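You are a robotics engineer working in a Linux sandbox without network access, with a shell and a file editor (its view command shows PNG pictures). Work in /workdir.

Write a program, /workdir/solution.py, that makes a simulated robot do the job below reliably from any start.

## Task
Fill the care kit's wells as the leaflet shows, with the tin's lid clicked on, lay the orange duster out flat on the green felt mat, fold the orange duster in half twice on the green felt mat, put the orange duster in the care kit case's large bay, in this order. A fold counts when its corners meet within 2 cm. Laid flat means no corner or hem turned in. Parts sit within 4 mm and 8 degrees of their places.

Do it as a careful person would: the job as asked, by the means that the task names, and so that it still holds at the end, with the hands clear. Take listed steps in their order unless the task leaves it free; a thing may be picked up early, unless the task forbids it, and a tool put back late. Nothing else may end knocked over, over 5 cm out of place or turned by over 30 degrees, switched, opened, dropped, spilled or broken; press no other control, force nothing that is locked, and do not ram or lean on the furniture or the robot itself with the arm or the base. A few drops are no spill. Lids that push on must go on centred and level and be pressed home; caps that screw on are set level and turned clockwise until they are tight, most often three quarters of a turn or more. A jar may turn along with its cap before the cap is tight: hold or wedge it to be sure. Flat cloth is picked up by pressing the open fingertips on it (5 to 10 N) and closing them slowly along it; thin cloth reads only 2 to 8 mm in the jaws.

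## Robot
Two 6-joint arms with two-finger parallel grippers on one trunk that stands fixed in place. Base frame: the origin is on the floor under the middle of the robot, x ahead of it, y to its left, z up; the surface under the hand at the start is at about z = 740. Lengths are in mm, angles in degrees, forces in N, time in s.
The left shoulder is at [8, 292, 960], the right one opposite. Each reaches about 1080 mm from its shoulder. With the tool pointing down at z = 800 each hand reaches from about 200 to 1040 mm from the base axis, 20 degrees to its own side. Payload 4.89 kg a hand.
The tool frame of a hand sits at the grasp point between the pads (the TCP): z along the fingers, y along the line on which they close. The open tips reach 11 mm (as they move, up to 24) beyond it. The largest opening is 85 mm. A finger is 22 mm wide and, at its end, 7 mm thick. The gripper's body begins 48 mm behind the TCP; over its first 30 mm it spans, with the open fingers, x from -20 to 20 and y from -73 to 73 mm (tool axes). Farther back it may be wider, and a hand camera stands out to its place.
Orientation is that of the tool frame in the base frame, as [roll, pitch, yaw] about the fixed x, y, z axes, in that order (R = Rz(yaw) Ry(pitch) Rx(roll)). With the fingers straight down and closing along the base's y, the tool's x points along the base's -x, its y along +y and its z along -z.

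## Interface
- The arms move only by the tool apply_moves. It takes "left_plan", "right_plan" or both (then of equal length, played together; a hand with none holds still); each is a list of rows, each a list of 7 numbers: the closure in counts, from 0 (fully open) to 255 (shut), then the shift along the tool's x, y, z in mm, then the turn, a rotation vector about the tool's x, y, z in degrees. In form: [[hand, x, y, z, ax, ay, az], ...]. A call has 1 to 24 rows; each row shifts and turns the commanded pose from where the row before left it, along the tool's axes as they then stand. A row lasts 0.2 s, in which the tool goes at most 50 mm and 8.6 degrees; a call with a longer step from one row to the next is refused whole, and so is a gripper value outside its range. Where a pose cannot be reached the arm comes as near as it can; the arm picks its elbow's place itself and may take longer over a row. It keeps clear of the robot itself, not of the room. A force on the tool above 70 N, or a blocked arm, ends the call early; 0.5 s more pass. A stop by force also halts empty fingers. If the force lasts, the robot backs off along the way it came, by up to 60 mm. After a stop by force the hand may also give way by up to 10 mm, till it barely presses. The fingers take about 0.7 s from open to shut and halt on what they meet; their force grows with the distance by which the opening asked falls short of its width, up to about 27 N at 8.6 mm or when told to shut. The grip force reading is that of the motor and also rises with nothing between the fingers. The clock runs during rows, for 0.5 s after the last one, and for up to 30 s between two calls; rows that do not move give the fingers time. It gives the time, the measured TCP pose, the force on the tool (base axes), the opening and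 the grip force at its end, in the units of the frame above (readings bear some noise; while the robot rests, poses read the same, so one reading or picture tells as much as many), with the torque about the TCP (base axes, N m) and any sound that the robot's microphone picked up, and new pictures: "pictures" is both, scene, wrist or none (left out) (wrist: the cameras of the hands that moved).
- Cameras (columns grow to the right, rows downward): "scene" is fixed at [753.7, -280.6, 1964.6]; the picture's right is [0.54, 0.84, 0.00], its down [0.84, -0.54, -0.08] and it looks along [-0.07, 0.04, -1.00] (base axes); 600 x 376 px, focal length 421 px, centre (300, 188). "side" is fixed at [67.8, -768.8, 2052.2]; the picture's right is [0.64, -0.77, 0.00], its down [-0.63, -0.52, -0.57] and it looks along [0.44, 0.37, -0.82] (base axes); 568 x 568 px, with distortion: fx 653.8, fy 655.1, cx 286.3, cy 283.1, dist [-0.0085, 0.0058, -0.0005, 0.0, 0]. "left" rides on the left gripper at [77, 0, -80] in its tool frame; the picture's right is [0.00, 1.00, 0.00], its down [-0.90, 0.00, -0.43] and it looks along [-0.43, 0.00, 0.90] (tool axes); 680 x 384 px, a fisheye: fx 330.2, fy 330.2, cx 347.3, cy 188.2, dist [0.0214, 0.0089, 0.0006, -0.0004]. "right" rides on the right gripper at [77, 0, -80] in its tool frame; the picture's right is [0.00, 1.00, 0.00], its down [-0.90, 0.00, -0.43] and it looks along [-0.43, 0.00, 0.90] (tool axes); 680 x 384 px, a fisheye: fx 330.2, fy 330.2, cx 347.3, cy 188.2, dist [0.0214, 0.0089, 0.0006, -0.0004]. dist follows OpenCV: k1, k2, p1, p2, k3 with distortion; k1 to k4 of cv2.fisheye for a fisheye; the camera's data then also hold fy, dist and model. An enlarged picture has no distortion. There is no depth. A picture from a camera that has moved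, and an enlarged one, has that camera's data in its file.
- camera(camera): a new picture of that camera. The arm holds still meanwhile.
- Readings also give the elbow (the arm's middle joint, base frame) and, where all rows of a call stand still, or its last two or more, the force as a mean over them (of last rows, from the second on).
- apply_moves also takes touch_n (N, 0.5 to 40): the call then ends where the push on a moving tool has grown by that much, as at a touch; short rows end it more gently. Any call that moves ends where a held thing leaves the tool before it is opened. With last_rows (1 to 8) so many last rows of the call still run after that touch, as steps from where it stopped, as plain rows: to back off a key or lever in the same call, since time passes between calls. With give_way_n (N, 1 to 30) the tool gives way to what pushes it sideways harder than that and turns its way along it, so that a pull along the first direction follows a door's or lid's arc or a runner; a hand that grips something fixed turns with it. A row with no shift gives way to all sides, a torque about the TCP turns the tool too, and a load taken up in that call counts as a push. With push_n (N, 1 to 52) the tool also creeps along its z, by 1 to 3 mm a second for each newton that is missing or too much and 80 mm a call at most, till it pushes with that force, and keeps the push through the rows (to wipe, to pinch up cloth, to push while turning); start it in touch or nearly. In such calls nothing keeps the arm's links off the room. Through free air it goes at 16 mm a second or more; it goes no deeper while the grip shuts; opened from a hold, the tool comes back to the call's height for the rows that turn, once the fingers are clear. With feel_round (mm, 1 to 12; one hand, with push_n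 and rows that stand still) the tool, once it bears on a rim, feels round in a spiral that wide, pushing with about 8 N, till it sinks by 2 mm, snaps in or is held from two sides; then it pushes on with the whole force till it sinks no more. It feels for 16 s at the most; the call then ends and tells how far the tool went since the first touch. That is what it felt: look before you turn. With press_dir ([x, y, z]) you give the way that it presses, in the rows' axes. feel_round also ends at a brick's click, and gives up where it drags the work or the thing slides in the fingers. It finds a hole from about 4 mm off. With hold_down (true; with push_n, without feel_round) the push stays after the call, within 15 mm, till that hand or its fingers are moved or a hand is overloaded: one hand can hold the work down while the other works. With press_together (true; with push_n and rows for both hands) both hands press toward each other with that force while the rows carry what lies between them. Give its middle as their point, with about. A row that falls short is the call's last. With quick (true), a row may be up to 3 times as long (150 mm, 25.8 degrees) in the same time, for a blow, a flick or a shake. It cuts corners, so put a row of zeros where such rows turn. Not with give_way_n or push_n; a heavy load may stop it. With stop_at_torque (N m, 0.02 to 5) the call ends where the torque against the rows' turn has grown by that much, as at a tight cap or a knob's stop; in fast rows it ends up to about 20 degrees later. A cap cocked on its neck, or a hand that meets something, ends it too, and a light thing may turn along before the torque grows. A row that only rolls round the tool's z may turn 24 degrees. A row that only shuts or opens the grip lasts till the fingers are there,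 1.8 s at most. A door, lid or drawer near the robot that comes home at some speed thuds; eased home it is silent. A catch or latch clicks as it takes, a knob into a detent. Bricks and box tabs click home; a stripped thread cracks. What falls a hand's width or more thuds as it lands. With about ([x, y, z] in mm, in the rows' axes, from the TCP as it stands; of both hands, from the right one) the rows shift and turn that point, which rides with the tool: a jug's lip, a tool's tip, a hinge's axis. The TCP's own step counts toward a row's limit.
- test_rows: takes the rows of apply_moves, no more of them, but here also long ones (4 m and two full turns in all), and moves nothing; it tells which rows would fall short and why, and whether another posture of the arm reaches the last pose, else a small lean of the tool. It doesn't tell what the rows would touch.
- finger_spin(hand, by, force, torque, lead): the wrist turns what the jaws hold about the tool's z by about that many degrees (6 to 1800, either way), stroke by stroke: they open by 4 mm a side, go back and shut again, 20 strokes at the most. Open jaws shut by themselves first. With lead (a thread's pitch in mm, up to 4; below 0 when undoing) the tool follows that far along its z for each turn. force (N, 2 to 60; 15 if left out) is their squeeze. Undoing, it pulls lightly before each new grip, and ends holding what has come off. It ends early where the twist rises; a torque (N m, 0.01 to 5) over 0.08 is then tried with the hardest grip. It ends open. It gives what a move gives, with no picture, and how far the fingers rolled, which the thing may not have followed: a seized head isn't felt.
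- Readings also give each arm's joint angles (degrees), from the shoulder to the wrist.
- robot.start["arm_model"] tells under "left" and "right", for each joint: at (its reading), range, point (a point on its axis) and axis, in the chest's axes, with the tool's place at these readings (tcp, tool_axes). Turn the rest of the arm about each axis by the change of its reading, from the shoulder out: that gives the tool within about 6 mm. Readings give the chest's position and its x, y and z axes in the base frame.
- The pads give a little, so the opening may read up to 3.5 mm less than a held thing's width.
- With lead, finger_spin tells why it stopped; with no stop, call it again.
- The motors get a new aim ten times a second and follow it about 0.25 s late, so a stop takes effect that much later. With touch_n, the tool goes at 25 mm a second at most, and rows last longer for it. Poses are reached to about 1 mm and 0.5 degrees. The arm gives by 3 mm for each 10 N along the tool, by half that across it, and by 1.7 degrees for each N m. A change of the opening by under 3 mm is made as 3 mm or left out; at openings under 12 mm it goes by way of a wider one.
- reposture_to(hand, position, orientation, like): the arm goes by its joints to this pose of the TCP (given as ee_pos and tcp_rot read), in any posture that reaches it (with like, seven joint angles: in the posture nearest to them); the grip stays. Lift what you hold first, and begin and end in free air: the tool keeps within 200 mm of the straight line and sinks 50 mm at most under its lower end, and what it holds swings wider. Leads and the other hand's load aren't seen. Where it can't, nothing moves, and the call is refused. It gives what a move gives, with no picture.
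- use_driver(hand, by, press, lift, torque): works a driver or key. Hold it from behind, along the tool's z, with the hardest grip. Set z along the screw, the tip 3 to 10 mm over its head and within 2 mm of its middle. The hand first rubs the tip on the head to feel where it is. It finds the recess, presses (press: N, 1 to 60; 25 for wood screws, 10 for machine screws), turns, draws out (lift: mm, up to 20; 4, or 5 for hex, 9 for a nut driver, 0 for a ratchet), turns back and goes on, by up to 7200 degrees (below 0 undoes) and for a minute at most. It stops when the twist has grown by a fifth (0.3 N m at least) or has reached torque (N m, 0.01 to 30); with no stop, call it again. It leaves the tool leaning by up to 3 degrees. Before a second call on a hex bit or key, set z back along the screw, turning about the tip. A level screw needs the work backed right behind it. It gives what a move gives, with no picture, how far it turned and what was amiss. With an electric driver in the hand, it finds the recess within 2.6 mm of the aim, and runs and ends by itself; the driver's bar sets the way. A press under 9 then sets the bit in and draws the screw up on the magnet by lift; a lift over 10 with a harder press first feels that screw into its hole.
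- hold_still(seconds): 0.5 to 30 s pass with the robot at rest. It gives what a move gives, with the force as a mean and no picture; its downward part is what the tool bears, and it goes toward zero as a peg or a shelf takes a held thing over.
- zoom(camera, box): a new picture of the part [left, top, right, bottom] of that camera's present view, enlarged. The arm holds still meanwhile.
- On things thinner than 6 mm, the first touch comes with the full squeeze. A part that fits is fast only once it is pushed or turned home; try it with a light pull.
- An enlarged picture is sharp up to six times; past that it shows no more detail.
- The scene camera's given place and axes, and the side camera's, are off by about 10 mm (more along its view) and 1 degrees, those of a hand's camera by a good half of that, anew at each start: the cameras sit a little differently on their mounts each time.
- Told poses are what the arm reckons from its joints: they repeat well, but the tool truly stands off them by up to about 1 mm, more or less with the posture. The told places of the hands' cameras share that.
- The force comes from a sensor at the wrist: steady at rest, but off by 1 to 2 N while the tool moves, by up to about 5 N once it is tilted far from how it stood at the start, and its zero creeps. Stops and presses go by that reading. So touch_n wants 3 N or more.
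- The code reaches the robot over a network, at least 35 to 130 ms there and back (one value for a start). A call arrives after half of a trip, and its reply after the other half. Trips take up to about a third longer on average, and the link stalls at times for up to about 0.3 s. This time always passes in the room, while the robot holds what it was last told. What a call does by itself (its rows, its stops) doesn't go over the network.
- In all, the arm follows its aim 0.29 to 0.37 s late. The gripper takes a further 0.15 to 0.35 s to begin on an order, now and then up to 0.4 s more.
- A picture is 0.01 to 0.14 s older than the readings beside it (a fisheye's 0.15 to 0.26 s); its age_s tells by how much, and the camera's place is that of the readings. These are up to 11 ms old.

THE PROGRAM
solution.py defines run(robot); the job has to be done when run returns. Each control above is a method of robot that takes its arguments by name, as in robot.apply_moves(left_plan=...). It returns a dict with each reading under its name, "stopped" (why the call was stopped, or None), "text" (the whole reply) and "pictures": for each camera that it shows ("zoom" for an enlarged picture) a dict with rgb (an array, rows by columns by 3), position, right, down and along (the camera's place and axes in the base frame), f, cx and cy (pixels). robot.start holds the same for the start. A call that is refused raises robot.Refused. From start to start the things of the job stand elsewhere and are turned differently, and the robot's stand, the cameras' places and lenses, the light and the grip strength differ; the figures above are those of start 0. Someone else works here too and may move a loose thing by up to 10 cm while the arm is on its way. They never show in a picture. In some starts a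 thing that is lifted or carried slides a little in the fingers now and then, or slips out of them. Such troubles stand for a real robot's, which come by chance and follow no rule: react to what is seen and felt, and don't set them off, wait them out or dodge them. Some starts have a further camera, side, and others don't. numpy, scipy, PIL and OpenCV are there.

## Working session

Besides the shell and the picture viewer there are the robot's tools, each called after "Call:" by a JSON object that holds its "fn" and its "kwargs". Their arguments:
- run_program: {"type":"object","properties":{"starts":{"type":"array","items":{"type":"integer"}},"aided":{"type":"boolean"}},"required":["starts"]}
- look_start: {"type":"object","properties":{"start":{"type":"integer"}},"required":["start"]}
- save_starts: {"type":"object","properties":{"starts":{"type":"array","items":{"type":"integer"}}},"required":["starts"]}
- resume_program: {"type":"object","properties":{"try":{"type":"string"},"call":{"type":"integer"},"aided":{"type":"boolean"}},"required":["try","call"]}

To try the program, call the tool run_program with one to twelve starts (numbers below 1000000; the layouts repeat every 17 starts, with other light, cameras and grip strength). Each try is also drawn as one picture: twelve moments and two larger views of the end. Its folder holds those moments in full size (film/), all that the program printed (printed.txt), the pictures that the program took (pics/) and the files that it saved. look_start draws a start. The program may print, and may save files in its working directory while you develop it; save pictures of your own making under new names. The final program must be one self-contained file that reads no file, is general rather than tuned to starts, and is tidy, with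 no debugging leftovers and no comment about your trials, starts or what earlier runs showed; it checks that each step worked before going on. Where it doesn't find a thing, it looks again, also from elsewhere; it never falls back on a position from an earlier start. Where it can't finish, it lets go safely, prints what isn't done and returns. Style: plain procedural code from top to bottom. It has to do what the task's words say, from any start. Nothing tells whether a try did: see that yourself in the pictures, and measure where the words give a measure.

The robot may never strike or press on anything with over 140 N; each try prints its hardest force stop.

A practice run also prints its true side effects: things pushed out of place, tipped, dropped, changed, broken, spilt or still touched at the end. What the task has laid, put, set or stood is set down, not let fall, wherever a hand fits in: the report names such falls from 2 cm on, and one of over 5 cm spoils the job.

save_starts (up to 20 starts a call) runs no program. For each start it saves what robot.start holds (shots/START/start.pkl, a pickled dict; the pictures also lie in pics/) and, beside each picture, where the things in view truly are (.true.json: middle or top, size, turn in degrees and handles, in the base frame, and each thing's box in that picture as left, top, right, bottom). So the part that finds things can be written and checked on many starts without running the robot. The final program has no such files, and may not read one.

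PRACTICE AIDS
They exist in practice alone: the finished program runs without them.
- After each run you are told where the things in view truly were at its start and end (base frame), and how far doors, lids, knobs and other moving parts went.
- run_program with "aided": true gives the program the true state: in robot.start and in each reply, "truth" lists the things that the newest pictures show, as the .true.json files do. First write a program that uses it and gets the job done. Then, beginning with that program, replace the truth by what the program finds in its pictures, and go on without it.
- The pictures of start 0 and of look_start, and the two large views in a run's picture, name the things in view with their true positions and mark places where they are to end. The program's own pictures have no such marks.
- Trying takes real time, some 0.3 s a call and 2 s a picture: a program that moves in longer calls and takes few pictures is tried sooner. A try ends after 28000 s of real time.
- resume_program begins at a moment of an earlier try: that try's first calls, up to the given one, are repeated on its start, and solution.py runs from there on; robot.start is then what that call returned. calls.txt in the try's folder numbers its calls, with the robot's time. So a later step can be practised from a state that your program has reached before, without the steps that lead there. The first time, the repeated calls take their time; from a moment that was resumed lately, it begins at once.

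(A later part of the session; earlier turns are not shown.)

```bash
cd /workdir; ls dev runs | head -120; wc -l dev/p*.py; cat dev/p1_motion.py
```

```text
dev:
__pycache__
basic.py
brief
build.sh
cal11.pkl
cal12.pkl
cal13.pkl
cal14.pkl
cal17.pkl
cal2.pkl
cal24.pkl
cal3.pkl
cal4.pkl
cal5.pkl
cal8.pkl
cal9.pkl
dbg.py
lg
mock.py
mont.py
off.py
p1_motion.py
p2_camera.py
p3_mat.py
p4_parts.py
p5_kit.py
p6_cloth.py
p7_flat.py
p8_fold.py
redo.py
rows.py
x1.py
x10.py
x11.py
x2.py
x3.py
x4.py
x5.py
x6.py
x7.py
x8.py
x9.py
xc.py
y1.py

runs:
002_start0
003_start0
004_start0
005_start0
005_start1
005_start6
006_start0
007_start0
007_start1
007_start10
007_start15
007_start16
007_start6
008_start6
009_start11
009_start12
009_start13
009_start14
009_start17
009_start2
009_start24
009_start3
009_start4
009_start5
009_start8
009_start9
010_start17
011_start17
012_start24
013_start17
013_start24
013_start4
013_start9
014_start12
014_start14
014_start19
014_start22
014_start3
014_start4
014_start8
014_start9
015_start14
015_start19
015_start21
015_start22
015_start27
015_start28
015_start29
015_start3
016_start1
016_start13
016_start15
016_start6
017_start0
017_start1
017_start10
017_start13
017_start15
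017_start16
017_start4
017_start6
018_start0
018_start1
018_start10
018_start13
018_start15
018_start4
018_start6
018_start8
019_start0
019_start1
019_start10
019_start13
  206 dev/p1_motion.py
  119 dev/p2_camera.py
  155 dev/p3_mat.py
  215 dev/p4_parts.py
  499 dev/p5_kit.py
   82 dev/p6_cloth.py
  247 dev/p7_flat.py
   42 dev/p8_fold.py
 1565 total
import itertools

import cv2
import numpy as np
from scipy import ndimage
from scipy.optimize import least_squares
from scipy.spatial import cKDTree
from scipy.spatial.transform import Rotation

HANDS = ("left", "right")
UP = np.array([0.0, 0.0, 1.0])
ARM_LENGTH, WRIST_ASIDE, WRIST_AHEAD, TOOL_LENGTH = 817.0, 134.0, 100.0, 242.0
W = {}  # what the program knows: the robot, its last reply, the commanded poses, the things found


class Unfinished(Exception):
    """A step that can't be done."""


# ---------------------------------------------------------------- geometry

def vec(*values):
    return np.array(values, float)


def at_height(point, z):
    return vec(point[0], point[1], z)


def unit(v):
    return v / max(np.linalg.norm(v), 1e-9)


def heading(angle):
    return vec(np.cos(np.radians(angle)), np.sin(np.radians(angle)), 0)


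def bearing(v):
    return float(np.degrees(np.arctan2(v[1], v[0])))


def wrap(angle, period=360.0):
    return (angle + period / 2) % period - period / 2


def spin(axis, angle):
    return Rotation.from_rotvec(np.radians(angle) * np.asarray(axis, float)).as_matrix()


def down(yaw, pitch=0.0):
    """Tool axes: fingers down, closing across the heading yaw, tips swung toward it by pitch."""
    return spin(UP, yaw) @ np.diag([-1.0, 1.0, -1.0]) @ spin((0, 1, 0), -pitch)


def angle_between(a, b):
    return float(np.degrees(Rotation.from_matrix(a.T @ b).magnitude()))


# ---------------------------------------------------------------- arms

def other(hand):
    return HANDS[hand == "left"]


def pose(hand):
    reply = W["reply"]
    rot = Rotation.from_euler("xyz", reply[hand + "_tcp_rot"], degrees=True)
    return np.array(reply[hand + "_ee_pos"], float), rot.as_matrix()


def gap(hand):
    return W["reply"][hand + "_finger_gap"]


def force(hand):
    return np.array(W["reply"][hand + "_ft_force"], float)


def joints(hand):
    return np.array(W["reply"][hand + "_joint angles"], float)


def counts(opening):
    return float(np.interp(opening, [0, 4, 18.5, 32.4, 45.2, 58.4, 72.4, 85], [255, 241, 200, 160, 120, 80, 40, 0]))


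def tip_length(opening):
    """How far the fingertips reach beyond the TCP at this opening."""
    return float(np.interp(opening, [18, 32, 45, 58, 72, 85], [24, 23.1, 21.5, 19, 15.2, 10.6]))


def azimuth(hand, wrist):
    """Heading of the arm's plane when its wrist is at this place."""
    out = wrist - W["base"][hand]
    aside = np.degrees(np.arcsin(min(1.0, WRIST_ASIDE / np.hypot(out[0], out[1]))))
    return bearing(out) + (aside if hand == "left" else -aside)


def slack(hand, point, axes):
    """By how many mm the arm could stretch farther than this pose needs."""
    wrist = point - TOOL_LENGTH * axes[:, 2]
    ahead = heading(azimuth(hand, wrist))
    out = wrist - WRIST_AHEAD * unit(np.cross(axes[:, 2], np.cross(UP, ahead))) - W["base"][hand]
    return ARM_LENGTH - np.hypot(out @ ahead, out[2])


def reaching(hand, point, yaw, pitch=0.0):
    """Tool axes for this yaw and pitch, leant outward as far as the arm needs to get there."""
    across = np.cross(heading(azimuth(hand, point)), UP)
    for lean in np.arange(0, 61, 1.0):
        axes = spin(across, lean) @ down(yaw, pitch)
        if slack(hand, point, axes) > 14:
            break
    return axes


def lean_of(axes):
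    return float(np.degrees(np.arccos(np.clip(-axes[2, 2], -1, 1))))


def yaw_and_lean(hand, point, axes):
    """Splits tool axes into a yaw within the wrist's range and a lean (rotation vector)."""
    lean = unit(np.cross(-UP, axes[:, 2])) * lean_of(axes)
    level = Rotation.from_rotvec(-lean, degrees=True).as_matrix() @ axes
    middle = azimuth(hand, point - TOOL_LENGTH * axes[:, 2])
    return middle + wrap(bearing(-level[:, 0]) - middle), lean


def yaw_of(hand):
    return yaw_and_lean(hand, *W["aim"][hand])[0]


def begin(robot):
    W.update(robot=robot, reply=robot.start, mount={}, gain={}, case=np.zeros(4), filled=[], parts={}, clicks=0, tin=0.0, duster=np.zeros((0, 3)))
    chest = np.array(robot.start["chest position"], float)
    W["base"] = {hand: chest + robot.start["arm_model"][hand]["point"][0] for hand in HANDS}
    W["aim"] = {hand: pose(hand) for hand in HANDS}
    W["grip"] = {hand: 0.0 if gap(hand) > 30 else 255.0 for hand in HANDS}


def play(paths, **options):
    """Sends each hand through its list of poses, one row apiece. Returns why it stopped, or None."""
    length = len(next(iter(paths.values())))
    for first in range(0, length, 24):
        plans = {}
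        for hand, path in paths.items():
            rows = []
            for point, axes in path[first:first + 24]:
                was_point, was_axes = W["aim"][hand]
                turn = Rotation.from_matrix(was_axes.T @ axes).as_rotvec(degrees=True)
                rows.append([W["grip"][hand], *(was_axes.T @ (point - was_point)).tolist(), *turn.tolist()])
                W["aim"][hand] = (point, axes)
            plans[hand + "_plan"] = rows
        W["reply"] = W["robot"].apply_moves(**plans, **options)
        stopped = W["reply"]["stopped"]
        W["clicks"] += any("heard" in line and ("snap" in line or "click" in line) for line in W["reply"]["text"].splitlines())
        for hand in paths:
            (point, axes), (aim_point, aim_axes) = pose(hand), W["aim"][hand]
            if stopped or "push_n" in options or "give_way_n" in options:
                W["aim"][hand] = (point, axes)
            elif np.linalg.norm(point - aim_point) > 6 or angle_between(axes, aim_axes) > 3:
                W["aim"][hand] = (point, axes)
                stopped = "fell short"
        if stopped:
            return stopped
    return None


def glide(ways, step=48.0, turn=8.3, rest=0, **options):
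    """Moves the hands together through their waypoints, in rows of at most step mm and turn degrees."""
    paths = {hand: [] for hand in ways}
    last = {hand: W["aim"][hand] for hand in ways}
    for leg in range(len(next(iter(ways.values())))):
        legs, rows = {}, 1
        for hand in ways:
            (p0, r0), (p1, r1) = last[hand], ways[hand][leg]
            (yaw0, lean0), (yaw1, lean1) = yaw_and_lean(hand, p0, r0), yaw_and_lean(hand, p1, r1)
            legs[hand] = (p0, p1 - p0, yaw0, yaw1 - yaw0, lean0, lean1 - lean0)
            swing = np.linalg.norm(lean1 - lean0)
            tilted = np.sin(np.radians(max(np.linalg.norm(lean0), np.linalg.norm(lean1))))
            swing = np.hypot(swing, abs(yaw1 - yaw0) + swing * tilted)
            rows = max(rows, int(np.ceil(max(np.linalg.norm(p1 - p0) / step, swing / turn))))
            last[hand] = (p1, r1)
        for hand, (point, travel, yaw, roll, lean, swing) in legs.items():
            for share in np.arange(1, rows + 1) / rows:
                leaning = Rotation.from_rotvec(lean + share * swing, degrees=True).as_matrix()
                paths[hand].append((point + share * travel, leaning @ down(yaw + share * roll)))
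    return play({hand: paths[hand] + [last[hand]] * rest for hand in ways}, **options)


def move(hand, point, axes=None, **options):
    return glide({hand: [(np.array(point, float), W["aim"][hand][1] if axes is None else axes)]}, **options)


def shift(hand, by, **options):
    return move(hand, W["aim"][hand][0] + by, **options)


def go(hand, point, yaw=None, pitch=0.0, **options):
    return move(hand, point, reaching(hand, point, yaw_of(hand) if yaw is None else yaw, pitch), **options)


def set_jaws(hand, opening, rows=1):
    W["grip"][hand] = counts(opening)
    play({hand: [W["aim"][hand]] * rows})
    return gap(hand)
```

```bash
cd /workdir; cat dev/p6_cloth.py dev/p7_flat.py
```

```text
# ---------------------------------------------------------------- handling the duster

def pinch_pose(hand, spot, yaw, opening=45):
    """The pose with both fingertips on this spot, pitched as far as the arm needs; None where it can't reach."""
    for pitch in sorted(range(-40, 29, 2), key=abs):
        axes = down(yaw, pitch)
        point = at_height(spot, MAT_TOP + 2 + 11 * abs(np.sin(np.radians(pitch)))) - tip_length(opening) * axes[:, 2]
        if slack(hand, point + 30 * UP, axes) > 12:
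            return point, axes
    return None


def work_jaws(hands, openings, **options):
    """Takes the jaws through these openings. Two hands shift so that the cloth between them keeps its length."""
    plans = {}
    for hand in hands:
        point, axes = W["aim"][hand]
        apart = W["aim"][other(hand)][0] - point
        share = np.clip((np.linalg.norm(apart) - 122) / 45, 0, 1) if openings[0] else 1
        toward = unit(apart) @ axes * (len(hands) - 1) * share ** 0.5
        plans[hand + "_plan"] = [[counts(after), *(toward * abs(toward[1]) * (before - after) / 2).tolist(), 0, 0, 0]
                                 for before, after in zip(openings, openings[1:])]
    W["reply"] = W["robot"].apply_moves(**plans, **options)
    for hand in hands:
        W["grip"][hand], W["aim"][hand] = counts(openings[-1]), pose(hand)


def pinch(grips, opening=45):
    """Presses the open fingertips on the cloth, at a spot and yaw for each hand, and closes them along it.

    Tells whether each hand has cloth."""
    ways = {}
    for hand, (spot, yaw) in grips.items():
        W["grip"][hand] = counts(opening)
        point, axes = pinch_pose(hand, spot, yaw, opening)
        high = at_height(point, 880)
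        ways[hand] = [(high, reaching(hand, high, yaw)), (point + 30 * UP, axes), (point + 12 * UP, axes)]
    if glide(ways, step=40) == "fell short":
        note("blocked")
        return False
    for hand in grips:
        shift(hand, -24 * UP, step=4, touch_n=4)
    work_jaws(grips, (opening, *np.linspace(opening, 14, 5), 0), push_n=7)
    note("pinch", *[(hand, (pose(hand)[0] - W["mat"]).round().tolist(), round(lean_of(pose(hand)[1]))) for hand in grips])
    glide({hand: [(W["aim"][hand][0] + 8 * UP, W["aim"][hand][1])] for hand in grips}, step=4)
    return all(gap(hand) > 0.7 for hand in grips)


def let_go(hands, opening=45):
    """Opens the jaws and lifts the hands off the cloth."""
    work_jaws(hands, np.linspace(0, opening, 4))
    glide({hand: [(W["aim"][hand][0] + 70 * UP, W["aim"][hand][1])] for hand in hands}, step=25)


def sweep(hand, points, yaw, pitch=0.0, **options):
    return glide({hand: [(point, reaching(hand, point, yaw, pitch)) for point in points]}, **options)


def move_duster_aside():
    """Peels the heap off the parts that it may cover, and lays it on the mat's far right quarter."""
    heap, points = W["duster"], obstacles()
    outside = heap[~on_mat(heap, -10)]
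    covered = (outside if len(outside) > 30 else heap).mean(0)
    inset = MAT_HALF - np.abs(heap - W["mat"])[:, :2].max(1)
    depth = np.array([np.sum(np.linalg.norm(heap - cell, axis=1) < 22) for cell in heap]) / 95
    merit = np.minimum(inset, 75) + 150 * np.minimum(depth, 0.95) - 0.3 * np.linalg.norm(heap - covered, axis=1)
    for spot in heap[np.argsort(-merit)]:
        yaws = azimuth("right", spot) + vec(0, 30, -30, 60, -60, 90)
        yaws = [yaw for yaw in yaws if clearance(at_height(spot, MAT_TOP), yaw, 50, points) > 12
                and pinch_pose("right", spot, yaw, 50)]
        if yaws:
            break
    else:
        return
    park("left", spot)
    pinch({"right": (spot, yaws[0])}, 50)
    sweep("right", [at_height(spot, 800), at_height(covered, 880), at_height(covered, 1090)], yaws[0], step=20)
    sweep("right", [beside_mat(-110, -40, 1090), beside_mat(-60, -40, 930), beside_mat(110, -40, 790)], yaws[0], step=35)
    set_jaws("right", 50)
    rise("right")


# ---------------------------------------------------------------- laying the duster flat

DUSTER, CELL, STEP = 270.0, 1.5, 3.0


def redness(picture):
    rgb = colours(picture)
    return (rgb[..., 0] - rgb[..., 1]) / (rgb.sum(-1) + 0.15)


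def outline_of(pictures, z=745.0):
    """The duster's outline, counter-clockwise at even steps, and how creased it is just inside each point."""
    cells = grid(beside_mat(0, 30, z), (255, 300), CELL)
    views = [top_view([picture], cells, redness) for picture in pictures]
    red = np.min([np.where(seen, value, 2) for value, seen in views], 0)
    least = np.where(in_case(cells, 25) | ~on_table(cells, 4), 0.165, 0.06)
    labels, count = ndimage.label(ndimage.binary_opening((red > least) & (red < 2) & on_table(cells, -15), iterations=2))
    if not count:
        return None
    covered = ndimage.binary_fill_holes(labels == 1 + np.argmax(np.bincount(labels.ravel())[1:]))
    border = max(cv2.findContours(covered.astype(np.uint8), cv2.RETR_EXTERNAL, cv2.CHAIN_APPROX_NONE)[0], key=len)[:, 0]
    points = ndimage.gaussian_filter1d(cells[border[:, 1], border[:, 0]], 1, axis=0, mode="wrap")
    points = points if area(points) > 0 else points[::-1]
    along = np.concatenate([[0], np.cumsum(np.linalg.norm(np.diff(points, axis=0), axis=1))])
    points = np.column_stack([np.interp(np.arange(0, along[-1], STEP), along, column) for column in points.T])
    shade = [top_view([picture], cells, lambda picture: np.log(colours(picture)[..., 0] + 0.05))[0] for picture in pictures]
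    inner = ndimage.binary_erosion(covered, iterations=4)
    slope = np.max([ndimage.gaussian_gradient_magnitude(one, 1) * ndimage.binary_erosion(seen, iterations=4)
                    for one, (_, seen) in zip(shade, views)], 0)
    creased = cv2.blur(np.clip(slope / 0.02 - 0.5, 0, 1) * inner, (41, 41)) / (cv2.blur(1.0 * inner, (41, 41)) + 1e-3)
    W['dbg'] = (cells, covered, slope, inner)
    return points, sample(creased.astype(np.float32), ((points - cells[0, 0]) / CELL)[:, 1::-1])


def area(points):
    return np.cross(points, np.roll(points, -1, 0))[:, 2].sum() / 2


def view_duster():
    """Looks down on the mat with both hands. Returns the duster's outline and its creases."""
    for hand in HANDS:
        W["grip"][hand] = 0.0
        rise(hand)
    for ahead, left in ((-125, 0), (-60, 60), (-170, -40)):
        points = {hand: beside_mat(ahead, left + SIDE[hand] * 115, 1050) for hand in HANDS}
        glide({hand: [(point, reaching(hand, point, 0))] for hand, point in points.items()}, rest=1)
        pictures = [take(hand) for hand in HANDS]
        found = outline_of(pictures)
        if found is not None and area(found[0]) > 6000:
            show(pictures, *found)
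            return found
    raise Unfinished("the duster isn't found")


def directions(vectors):
    return vectors / np.maximum(np.linalg.norm(vectors, axis=-1, keepdims=True), 1e-9)


def bends(outline, leg):
    """The inner angle at each point of the outline, over legs of so many steps, and the direction that halves it."""
    back, ahead = (directions(np.roll(outline, steps, 0) - outline) for steps in (leg, -leg))
    angle = np.degrees(np.arctan2(np.cross(ahead, back)[:, 2], np.sum(ahead * back, 1))) % 360
    return angle, np.cross(UP, directions(ahead - back))


def pinch_places(outline, creased):
    """For each point of the outline: how much it looks like a corner of one layer, where to pinch it, and the yaw."""
    angle, inward = bends(outline, 14)
    merit = (1 - np.minimum(creased, 0.7)) / (1 + ((angle - 90) / 26) ** 2) / (1 + ((bends(outline, 6)[0] - 95) / 35) ** 2)
    spots = outline + inward * np.clip(12 + 21 / np.tan(np.radians(angle[:, None] / 2)), 12, 46)
    return merit, spots, np.degrees(np.arctan2(inward[:, 1], inward[:, 0]))


def hindrance(spots):
    """What speaks against pinching at these spots: the mat's edge, the table's, the case, or a miss there before."""
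    missed = sum(np.linalg.norm((spots - miss)[..., :2], axis=-1) < 25 for miss in W["missed"])
    return -0.3 * ~on_mat(spots, -5) - 5 * ~on_table(spots, 24) - 5 * in_case(spots, 35) - missed


def reachable_yaw(hand, spot, yaw, later=0.0):
    """The yaw nearest to this one, either way round, at which the hand can pinch here and later turn by so much."""
    middle = azimuth(hand, spot)
    for change in (0, 180, -180, 15, -15, 30, -30):
        turned = middle + wrap(yaw - middle) + change
        if max(abs(turned - middle), abs(turned + later - middle)) < 160 and pinch_pose(hand, spot, turned):
            return turned
    return None


def best_hem(outline, creased):
    """The straight stretch of the outline that is most like a whole hem: its merit, the cloth's side and the grips."""
    corners, count, choices = pinch_places(outline, creased)[0], len(outline), []
    for steps in range(68, min(104, count // 2)):
        indices = (np.arange(count)[:, None] + np.arange(steps + 1)) % count
        chord = outline[indices[:, -1]] - outline
        astray = np.abs(np.cross(directions(chord)[:, None], outline[indices] - outline[:, None])[..., 2]).max(1)
        ends = outline[indices[:, [11, -12]]]
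        along = ends[:, 1] - ends[:, 0]
        spots = ends + 9 * np.cross(UP, directions(along))[:, None]
        merit = (corners + corners[indices[:, -1]] - astray / 50 - creased[indices].mean(1) + hindrance(spots).sum(1)
                 - np.abs(np.linalg.norm(chord, axis=1) - 262) / 200)
        fit = (np.linalg.norm(along, axis=1) > 138) & (np.abs(along[:, 1]) > 0.55 * np.abs(along[:, 0]))
        choices += [(merit[first], spots[first]) for first in np.flatnonzero(fit)]
    for merit, spots in sorted(choices, key=lambda choice: -choice[0])[:600]:
        side = 1 if spots[0, 1] > spots[1, 1] else -1
        yaw = bearing(side * (spots[0] - spots[1])) - 90
        grips = {hand: (spot, yaw) for hand, spot in zip(HANDS, spots[::side])}
        if all(pinch_pose(hand, *grips[hand]) for hand in HANDS):
            return merit, side, grips
    return -9, None, None


def together(ways, span, **options):
    """Moves both hands, span apart, with their middle through the ways: a point and a yaw each."""
    poses = {hand: [] for hand in HANDS}
    for (middle, yaw), hand in itertools.product(ways, HANDS):
        point = middle + SIDE[hand] * span / 2 * heading(yaw + 90)
        poses[hand].append((point, reaching(hand, point, yaw)))
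    return glide(poses, **options)


def over_mat(*ways):
    return [(beside_mat(ahead, 20, z), 0) for ahead, z in ways]


def touch_down(hands, depth=24):
    for hand in hands:
        shift(hand, -depth * UP, step=4, touch_n=4)


def lay_by_hem(side, grips):
    """Lifts the duster by a hem, pulls that taut, and draws the duster over the mat with the same face up."""
    if not pinch(grips):
        W["missed"] += [spot for spot, _ in grips.values()]
        return let_go(HANDS)
    left, right = (pose(hand)[0] for hand in HANDS)
    span, yaw = np.linalg.norm((left - right)[:2]), grips["left"][1]
    middle = at_height((left + right) / 2, 860) + 40 * side * heading(yaw)
    together([(middle, yaw), (at_height((middle + beside_mat(-100, 20, 0)) / 2, 1000), yaw / 2), *over_mat((-110, 1060))], span, step=35)
    glide({hand: [(W["aim"][hand][0] + SIDE[hand] * vec(0, 345 - span, 0) / 2, W["aim"][hand][1])] for hand in HANDS},
          step=4, touch_n=3.5)
    taut = np.linalg.norm(pose("left")[0] - pose("right")[0]) - 5
    note("stretch", side, span, taut)
    together(over_mat((-265, 1060), (-265, 880)), taut)
    if side < 0:
        together(over_mat((-265, 830), (-190, 795), (70, 785), (90, 774)), taut, step=35)
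        touch_down(HANDS, 14)
        work_jaws(HANDS, np.linspace(0, 64, 7), push_n=4)
        glide({hand: [(W["aim"][hand][0] + 70 * UP, W["aim"][hand][1])] for hand in HANDS}, step=25)
    else:
        together(over_mat((-200, 870), (100, 880), (170, 960), (180, 1040)), taut, step=35, rest=2)
        note("far hang")
        together(over_mat((-50, 810), (-200, 785), (-280, 770)), taut, step=35)
        let_go(HANDS)
        draw_back(view_duster()[0])


def draw_back(outline):
    """Presses on the duster's two far corners and slides it in over the table's edge, which smooths its near hem."""
    ways = {}
    for hand in HANDS:
        outward = heading(45 * SIDE[hand])
        spot = outline[np.argmax(outline @ outward)] - 32 * outward
        ways[hand] = (spot, at_height(beside_mat(95, 0, 0) * (1, 0, 0) + spot * (0, 1, 0), MAT_TOP))
    if ways["left"][0][1] - ways["right"][0][1] < 130:
        return
    travel = vec(W["mat"][0] + 98 - max(spot[0] for spot, _ in ways.values()), 0, 0)
    poses = {}
    for hand, (spot, _) in ways.items():
        W["grip"][hand] = counts(12)
        axes = reaching(hand, at_height(spot + travel, 770), 0)
        point = at_height(spot, MAT_TOP + 2 + 11 * np.sin(np.radians(lean_of(axes)))) - tip_length(12) * axes[:, 2]
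        poses[hand] = [(point + up * UP, axes) for up in (90, 12)]
    glide(poses)
    touch_down(HANDS)
    glide({hand: [(W["aim"][hand][0] + travel, W["aim"][hand][1])] for hand in HANDS}, step=12, push_n=4)
    note("drawn back", travel, force("left"), force("right"))
    glide({hand: [(W["aim"][hand][0] + 70 * UP, W["aim"][hand][1])] for hand in HANDS}, step=25)


def lay_by_corner(outline, creased):
    """Lifts the duster by its likeliest corner, so that it falls out of its folds, and draws it over the mat."""
    merits, spots, yaws = pinch_places(outline, creased)
    for index, hand in itertools.product(np.argsort(-merits - hindrance(spots)), HANDS[::-1]):
        spot, yaw = spots[index], reachable_yaw(hand, spots[index], yaws[index])
        if yaw is not None:
            break
    note("corner", hand, merits[index])
    park(other(hand), spot)
    if pinch({hand: (spot, yaw)}):
        inward = heading(yaws[index])
        sweep(hand, [at_height(spot + 30 * inward, 880), at_height(spot + 40 * inward, 1110)], yaw, step=35)
        course = -48 + FLIP(W["round"]) * 180 + wrap(yaw - yaws[index] + 180)
        course = azimuth(hand, W["mat"]) + np.clip(wrap(course - azimuth(hand, W["mat"])), -140, 140)
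        sweep(hand, [beside_mat(-265, KITE + 195, 1110)], course, rest=2)
        sweep(hand, [beside_mat(*way) for way in ((-265, KITE + 195, 830), (-190, KITE + 125, 795), (45, KITE - 110, 785), (55, KITE - 120, 770))], course, step=35)
        note("drawn", FLIP(W["round"]))
    else:
        W["missed"].append(spot)
    let_go([hand])


def fit_corners(outline):
    """The corners of the four-sided figure that fits the outline, and how far the outline strays from it."""
    box = cv2.boxPoints(cv2.minAreaRect(outline[:, :2].astype(np.float32)))
    corners = np.column_stack([box, np.full(4, outline[0, 2])])
    corners = corners if area(corners) > 0 else corners[::-1]
    for _ in range(3):
        sides = directions(np.roll(corners, -1, 0) - corners)
        offsets = np.cross(sides[:, None], outline - corners[:, None])[..., 2]
        lines = []
        for side in range(4):
            own = outline[np.abs(offsets).argmin(0) == side, :2]
            if len(own) < 5:
                return corners, 99.0
            dx, dy, x, y = cv2.fitLine(own.astype(np.float32), cv2.DIST_HUBER, 2, 0.01, 0.01).ravel()
            lines.append(np.cross((x, y, 1), (x + dx, y + dy, 1)))
        crossings = np.cross(np.roll(lines, 1, 0), lines)
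        corners[:, :2] = crossings[:, :2] / (crossings[:, 2:] + 1e-9)
    missing = np.linalg.norm(outline - corners[:, None], axis=2).min(1)
    return corners, max(np.abs(offsets).min(0).max(), missing.max())


def side_lengths(corners):
    return np.linalg.norm(np.roll(corners, -1, 0) - corners, axis=1)


def lay_flat():
    """Works the duster till it lies open on the mat. Returns its corners."""
    W["missed"] = []
    for W["round"] in range(ROUNDS):
        outline, creased = view_duster()
        corners, astray = fit_corners(outline)
        note("flat?", area(outline) / DUSTER ** 2, side_lengths(corners), astray)
        if astray < 11 and side_lengths(corners).min() > DUSTER - 14 and on_mat(corners, 5).all():
            return corners
        merit, side, grips = best_hem(outline, creased)
        note("hem", merit, side)
        missed = len(W["missed"])
        if merit > -0.5 and area(outline) > 0.37 * DUSTER ** 2:
            lay_by_hem(side, grips)
        else:
            lay_by_corner(outline, creased)
        W["missed"] = W["missed"] if len(W["missed"]) > missed else []
    raise Unfinished("the duster doesn't come to lie flat")
```

```bash
cd /workdir; cat dev/p8_fold.py dev/y1.py dev/dbg.py dev/brief dev/rows.py dev/build.sh dev/mock.py; cat /tmp/a.py
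```

```text
# ---------------------------------------------------------------- folding the duster and putting it away

def fold_first(corners):
    """Lifts the flat duster by its middle line with both hands, and lays the two hanging halves down toward the robot."""
    middles = (corners + np.roll(corners, -1, 0)) / 2
    left = np.argmax(middles[:, 1])
    along = unit(middles[left] - middles[left - 2])
    yaw = bearing(along) - 90
    spots = {"left": middles[left] - 24 * along, "right": middles[left - 2] + 24 * along}
    if pinch({hand: (spots[hand], yaw - 90 * SIDE[hand]) for hand in HANDS}):
        middle, half = (spots["left"] + spots["right"]) / 2, np.linalg.norm(spots["left"] - spots["right"]) / 2

        def poses(point, yaw, tilt):
            places = {hand: point + SIDE[hand] * half * heading(yaw + 90) for hand in HANDS}
            return {hand: (place, spin(heading(yaw + 90), -tilt) @ down(yaw - 90 * SIDE[hand])) for hand, place in places.items()}

        ways = [poses(at_height(middle, 800), yaw, 0), poses(at_height(middle, 915), yaw, 12), poses(beside_mat(50, 15, 905), 0, 25)]
        glide({hand: [way[hand] for way in ways] for hand in HANDS}, step=25, rest=2)
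        note("hang1", take("left"), take("right"))
        ways = [poses(beside_mat(ahead, 15, z), 0, tilt) for ahead, z, tilt in ((0, 875, 25), (-130, 790, 35), (-160, 770, 35))]
        glide({hand: [way[hand] for way in ways] for hand in HANDS}, step=20, rest=1)
        note("laid1", take("left"), take("right"))
    let_go(HANDS, 24)


def fold_second(corners):
    """Lifts the halved duster by its middle and lays it down toward the right."""
    middles = (corners + np.roll(corners, -1, 0)) / 2
    left = np.argmax(middles[:, 1])
    yaw, middle = bearing(middles[left] - middles[left - 2]) - 90, middles.mean(0)
    park("left")
    if pinch({"right": (middle, yaw)}):
        def pose_at(left, z, tilt):
            return beside_mat(-70, left, z), spin((1, 0, 0), tilt) @ down(0)

        glide({"right": [(at_height(middle, 800), down(yaw)), (at_height(middle, 915), down(yaw)), pose_at(120, 905, 20)]}, step=25, rest=2)
        note("hang2", look("left", beside_mat(-70, 400, 830), -90, 55))
        glide({"right": [pose_at(70, 875, 25), pose_at(-50, 790, 35), pose_at(-80, 772, 35)]}, step=20, rest=1)
        note("laid2", take("right"))
    let_go(["right"], 26)
ROUNDS=6; KITE=0
def FLIP(a): return (a+int(round(W['mat'][0]/50)))%2==0
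def run(robot):
    dbegin(robot)
    try:
        find_mat(robot); park('right'); calibrate('left'); park('left'); calibrate('right')
        t=truth('care kit case'); W['case']=vec(*t['centre'][:2],740,t['yaw'])
        global KITE; KITE=50*in_case(beside_mat(55,-120,0),70)
        corners=lay_flat()
        fold_first(corners)
        outline,_=view_duster(); corners,astray=fit_corners(outline); note('fold1',side_lengths(corners),astray)
        fold_second(corners)
        outline,_=view_duster(); corners,astray=fit_corners(outline); note('fold2',side_lengths(corners),astray)
    except Unfinished as e: log('UNFINISHED',e)
    except Exception:
        import traceback; log(traceback.format_exc())


# ---- debug helpers
import time, pickle, json
from PIL import Image
T0=time.time()
LOG=open('log.txt','w')
def log(*a): print(*a,file=LOG,flush=True)
class Spy:
    def __init__(s,robot): s.r=robot; s.start=robot.start; s.Refused=robot.Refused; s.n=0; keep(robot.start)
    def __getattr__(s,name):
        f=getattr(s.r,name)
        def g(**k):
            r=f(**k); s.n+=1; keep(r); return r
        return g
def truth(name): return W['truth'][name]
def keep(r):
    for t in r.get('truth') or []: W.setdefault('truth',{})[t['name']]=t
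def dbegin(robot):
    if 'arm_model' not in robot.start: robot.start['arm_model']=pickle.load(open('/workdir/shots/0/start.pkl','rb'))['arm_model']
    begin(Spy(robot))
    W['wide']={c:dict(p,camera=c) for c,p in robot.start['pictures'].items() if c not in HANDS and c!='zoom'}
def save(tag,im):
    W['nsave']=W.get('nsave',0)+1
    Image.fromarray(im).save(f"d{W['nsave']:02d}_{tag}.png")
def enlarge(camera, centre, half):
    whole = W["wide"][camera]
    pixels = project(whole, grid(centre, half, 2 * half).reshape(-1, 3))
    rows, columns = whole["rgb"].shape[:2]
    low, high = np.maximum(pixels.min(0), 0), np.minimum(pixels.max(0), (columns, rows))
    return take(camera, [*low, *high])
def snap(cam,tag,box=None):
    p=take(cam,box); save(tag,p['rgb']); return p
def topview(tag,cam='scene',half=260):
    c=np.array(truth('green felt mat')['top'])
    p=enlarge(cam,c,half)
    if cam!='scene': save(tag,p['rgb']); return p
    im=sample(p['rgb'],project(p,grid(c,half,1.25)))[::-1,::-1].copy()
    t=truth('orange duster')
    for i,k in enumerate(t['own_corners']):
        q=on_level(p,project(p,k),c[2])
        u,v=(half-(q[1]-c[1]))/1.25,(half-(q[0]-c[0]))/1.25
        cv2.putText(im,str(i),(int(u)-4,int(v)+4),0,0.4,(0,0,255),1)
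    save(tag,im); return p
def st(tag=''):
    r=W['reply']
    log(f"[{time.time()-T0:.0f}s/{r['clock']} #{W['robot'].n}] {tag}", (r['stopped'] or '')[:60], *[f"{h[0]}: {np.round(pose(h)[0],1)} gap {gap(h)} F {force(h)}" for h in HANDS])
def cl(tag=''):
    t=truth('orange duster'); c=np.array(t['own_corners'])
    log('   cloth',tag,c.astype(int).tolist(),'open',t['lies_open'],'top',t['top_z'],'sides',np.round(np.linalg.norm(c-np.roll(c,-1,0),axis=1)))
    return c
FULL=dict(tin='beeswax tin',lid='beeswax tin lid',brush='buffing brush',slicker='edge slicker',eraser='suede eraser',dauber='wool dauber',dye='leather dye bottle',oil='leather oil bottle')
np.set_printoptions(suppress=True,linewidth=200,precision=1)
def note(tag,*a):
    o=[]
    for x in a:
        if isinstance(x,dict): save(tag.replace(' ','')+('_'+a[0][:8] if isinstance(a[0],str) else ''),x['rgb']); W.setdefault('keep',[]).append((tag,str(a[0])[:9],{k:v for k,v in x.items() if k not in('likeness','evidence','fingers')},{k:W.get(k) for k in('case','hold','mount','gain','mat')},list(W['filled']),pose(x['camera']) if x['camera'] in HANDS else None))
        elif isinstance(x,np.ndarray) and x.ndim==3 and x.dtype==np.uint8: save(tag.replace(' ',''),x)
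        else: o.append(round(float(x),2) if isinstance(x,(float,np.floating)) else x)
    r=W['reply']; t=W.get('truth',{}).get(FULL.get(a[0]) if a and isinstance(a[0],str) else None)
    log(f"[{time.time()-T0:.0f}/{r['clock']:.0f} #{W['robot'].n}]",tag,*o,'|',(r['stopped'] or '')[:50],'| gap',gap('left'),gap('right'),*(['| true',t['centre'],t['yaw'],t['tilt']] if t and tag in('survey','inspect','hover','filled','hold','close','LOST','fallen','picked fallen') else []))
def show(pictures,outline,creased):
    cells,covered,slope,inner=W['dbg']
    im=top_view(pictures,cells,lambda p:p['rgb'][...,0])[0]
    rgb=np.dstack([top_view(pictures,cells,lambda p:colours(p)[...,k])[0] for k in range(3)])
    im=np.clip(rgb*255,0,255).astype(np.uint8).copy()
    def px(p): q=(np.array(p,float)-cells[0,0])/CELL; return (int(round(q[1])),int(round(q[0])))
    W.setdefault('missed',[]); m=pinch_places(outline,creased)[0]
    hm,side,grips=best_hem(outline,creased)
    for spot,yaw in (grips or {}).values(): cv2.line(im,px(spot+22*heading(yaw+90)),px(spot-22*heading(yaw+90)),(0,255,255),2)
    for p,c in zip(outline,creased): cv2.circle(im,px(p),0,(255,255,255))
    t=W.get('truth',{}).get('orange duster')
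    if t:
        for k in t['own_corners']: cv2.circle(im,px(k),3,(0,0,255),1)
    im=im[::-1,::-1].copy()
    for i in range(len(m)):
        if m[i]>0.15 and m[i]>=m[np.arange(i-8,i+9)%len(m)].max():
            u,v=px(outline[i]); cv2.putText(im,f'{m[i]:.1f}',(im.shape[1]-u,im.shape[0]-v),0,0.45,(255,255,0),1)
    if t: cv2.putText(im,f"{t['lies_open']} a{area(outline)/270**2:.2f} h{hm:.1f} e{fit_corners(outline)[1]:.0f}",(5,330),0,0.6,(255,255,255),2)
    if W.get('offline'): return im
    save('top',im)
    W.setdefault('views',[]).append(dict(pictures=[{k:v for k,v in p.items() if k not in('likeness','evidence','fingers')} for p in pictures],truth=t,W={k:W.get(k) for k in('case','mount','gain','mat')}))
    pickle.dump(W['views'],open('views.pkl','wb'))
    if t: cl()
def cl(tag=''):
    t=truth('orange duster'); c=np.array(t['own_corners'])
    log('   cloth',tag,(c-W['mat']).astype(int).tolist(),'open',t['lies_open'],'top',t['top_z']-742,'sides',np.round(np.linalg.norm(c-np.roll(c,-1,0),axis=1)),'diag',np.round(np.linalg.norm(c[:2]-c[2:],axis=1)))
    return c
#!/bin/bash
for d in "$@"; do echo "== $d"; grep -E "corner|pinch|stretch|blocked|drawn|fold|UNFIN|Error" runs/$d/log.txt | sed -E "s/^\[[^]]*\] //; s/\| stopped[^|]*\|?/|/; s/\|[ ]*\|? ?gap/g/; s/[(),']//g; s/\.0//g; s/ g 8[45][.0-9]* 8[45][.0-9]*//; s/right/R/g; s/left/L/g; s/pinch //; s/ (2[3-8])\]/]/g" | cut -c1-90| paste -sd';' | cut -c1-1100; done
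import sys,glob
from PIL import Image, ImageDraw
out,h,pat=sys.argv[1],int(sys.argv[2]),sys.argv[3]
rows=[]
for d in sys.argv[4:]:
    r=[]
    for f in sorted(sum([glob.glob(f'{d}/{p}') for p in pat.split(',')],[])):
        im=Image.open(f).convert('RGB'); im=im.resize((im.width*h//im.height,h),Image.LANCZOS)
        ImageDraw.Draw(im).text((3,3),d.split('/')[-1]+' '+f.split('/')[-1][:-4],fill=(255,0,255)); r.append(im)
    cur=[];w=0
    for im in r:
        if w+im.width>2040: rows.append(cur);cur=[];w=0
        cur.append(im);w+=im.width
    if cur: rows.append(cur)
M=Image.new('RGB',(max(sum(i.width for i in r) for r in rows),h*len(rows)))
for j,r in enumerate(rows):
    x=0
    for im in r: M.paste(im,(x,j*h)); x+=im.width
M.save(out)
#!/bin/bash
# usage: build.sh main.py [more]  -> solution.py with debug helpers
cd /workdir/dev
cat p[0-9]*.py dbg.py "$@" > ../solution.py
python3 -m py_compile ../solution.py
exec(open('/workdir/dev/off.py').read())
import os; os.makedirs('/tmp/mock',exist_ok=True); os.chdir('/tmp/mock')
exec(open('/workdir/dev/dbg.py').read())
class Mock:
    Refused=RuntimeError
    def __init__(s,start,pics):
        s.start=start; s.r={k:v for k,v in start.items() if k!='pictures'}; s.pics=pics; s.n=0; s.worst={}; s.r['clock']=0
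    def apply_moves(s,**k):
        for h in HANDS:
            rows=k.get(h+'_plan')
            if rows is None: continue
            assert 1<=len(rows)<=24
            p=np.array(s.r[h+'_ee_pos'],float); R=Rotation.from_euler('xyz',s.r[h+'_tcp_rot'],degrees=True).as_matrix()
            for row in rows:
                lim=3 if k.get('quick') else 1
                assert 0<=row[0]<=255 and np.linalg.norm(row[1:4])<=50*lim and np.linalg.norm(row[4:])<=8.6*lim,row
                p=p+R@row[1:4]; R=R@Rotation.from_rotvec(row[4:],degrees=True).as_matrix()
                sl=slack(h,p,R)
                if sl<3: print('REACH',h,(p-W['mat']).round(),round(sl))
            s.r[h+'_ee_pos']=p; s.r[h+'_tcp_rot']=Rotation.from_matrix(R).as_euler('xyz',degrees=True)
            s.r[h+'_finger_gap']=max(2.0,float(np.interp(row[0],[0,40,80,120,160,200,241,255],[85,72.4,58.4,45.2,32.4,18.5,4,0])))
        s.r['clock']+=1; s.r['stopped']=None; s.r['text']=''
        return dict(s.r)
    def camera(s,camera): return dict(s.r,pictures={camera:s.pics[camera]})
def mock(n=2):
    D,T,start=loadcal(n); keepW={k:W[k] for k in('mount','gain','mat','case','mat place')}
    dbegin(Mock(start,{h:[d for d in D if d['camera']==h and d['tag']=='cal'][0] for h in HANDS})); W.update(keepW); W['truth']=T
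def square(c,yaw,hx=130,hy=130):
    k=c+np.array([(hx,hy,0),(-hx,hy,0),(-hx,-hy,0),(hx,-hy,0)])@spin(UP,yaw).T
    return k,np.vstack([np.linspace(a,b,int(np.linalg.norm(a-b)/3),endpoint=False) for a,b in zip(k,np.roll(k,-1,0))])
exec(open('/workdir/dev/mock.py').read())
KITE=0; FLIP=lambda a:a%2; ROUNDS=2
for n in (4,13,2):
    mock(n); print(n,W['mat']); W['missed']=[]
    try: lay_flat()
    except Unfinished as e: print(e)
    for yaw in (0,30,80):
        k,o=square(beside_mat(-40,20,745),yaw,135,135); c=np.zeros(len(o))
        t=time.time(); m,side,g=best_hem(o,c); print(yaw,m,side,[x[1] for x in g.values()],time.time()-t,fit_corners(o)[1])
        lay_by_hem(side,g); lay_by_hem(-side,g)
    k,o=square(beside_mat(-40,20,745),3); fold_first(k)
    k,o=square(beside_mat(-100,20,745),3,65); fold_second(k)
```

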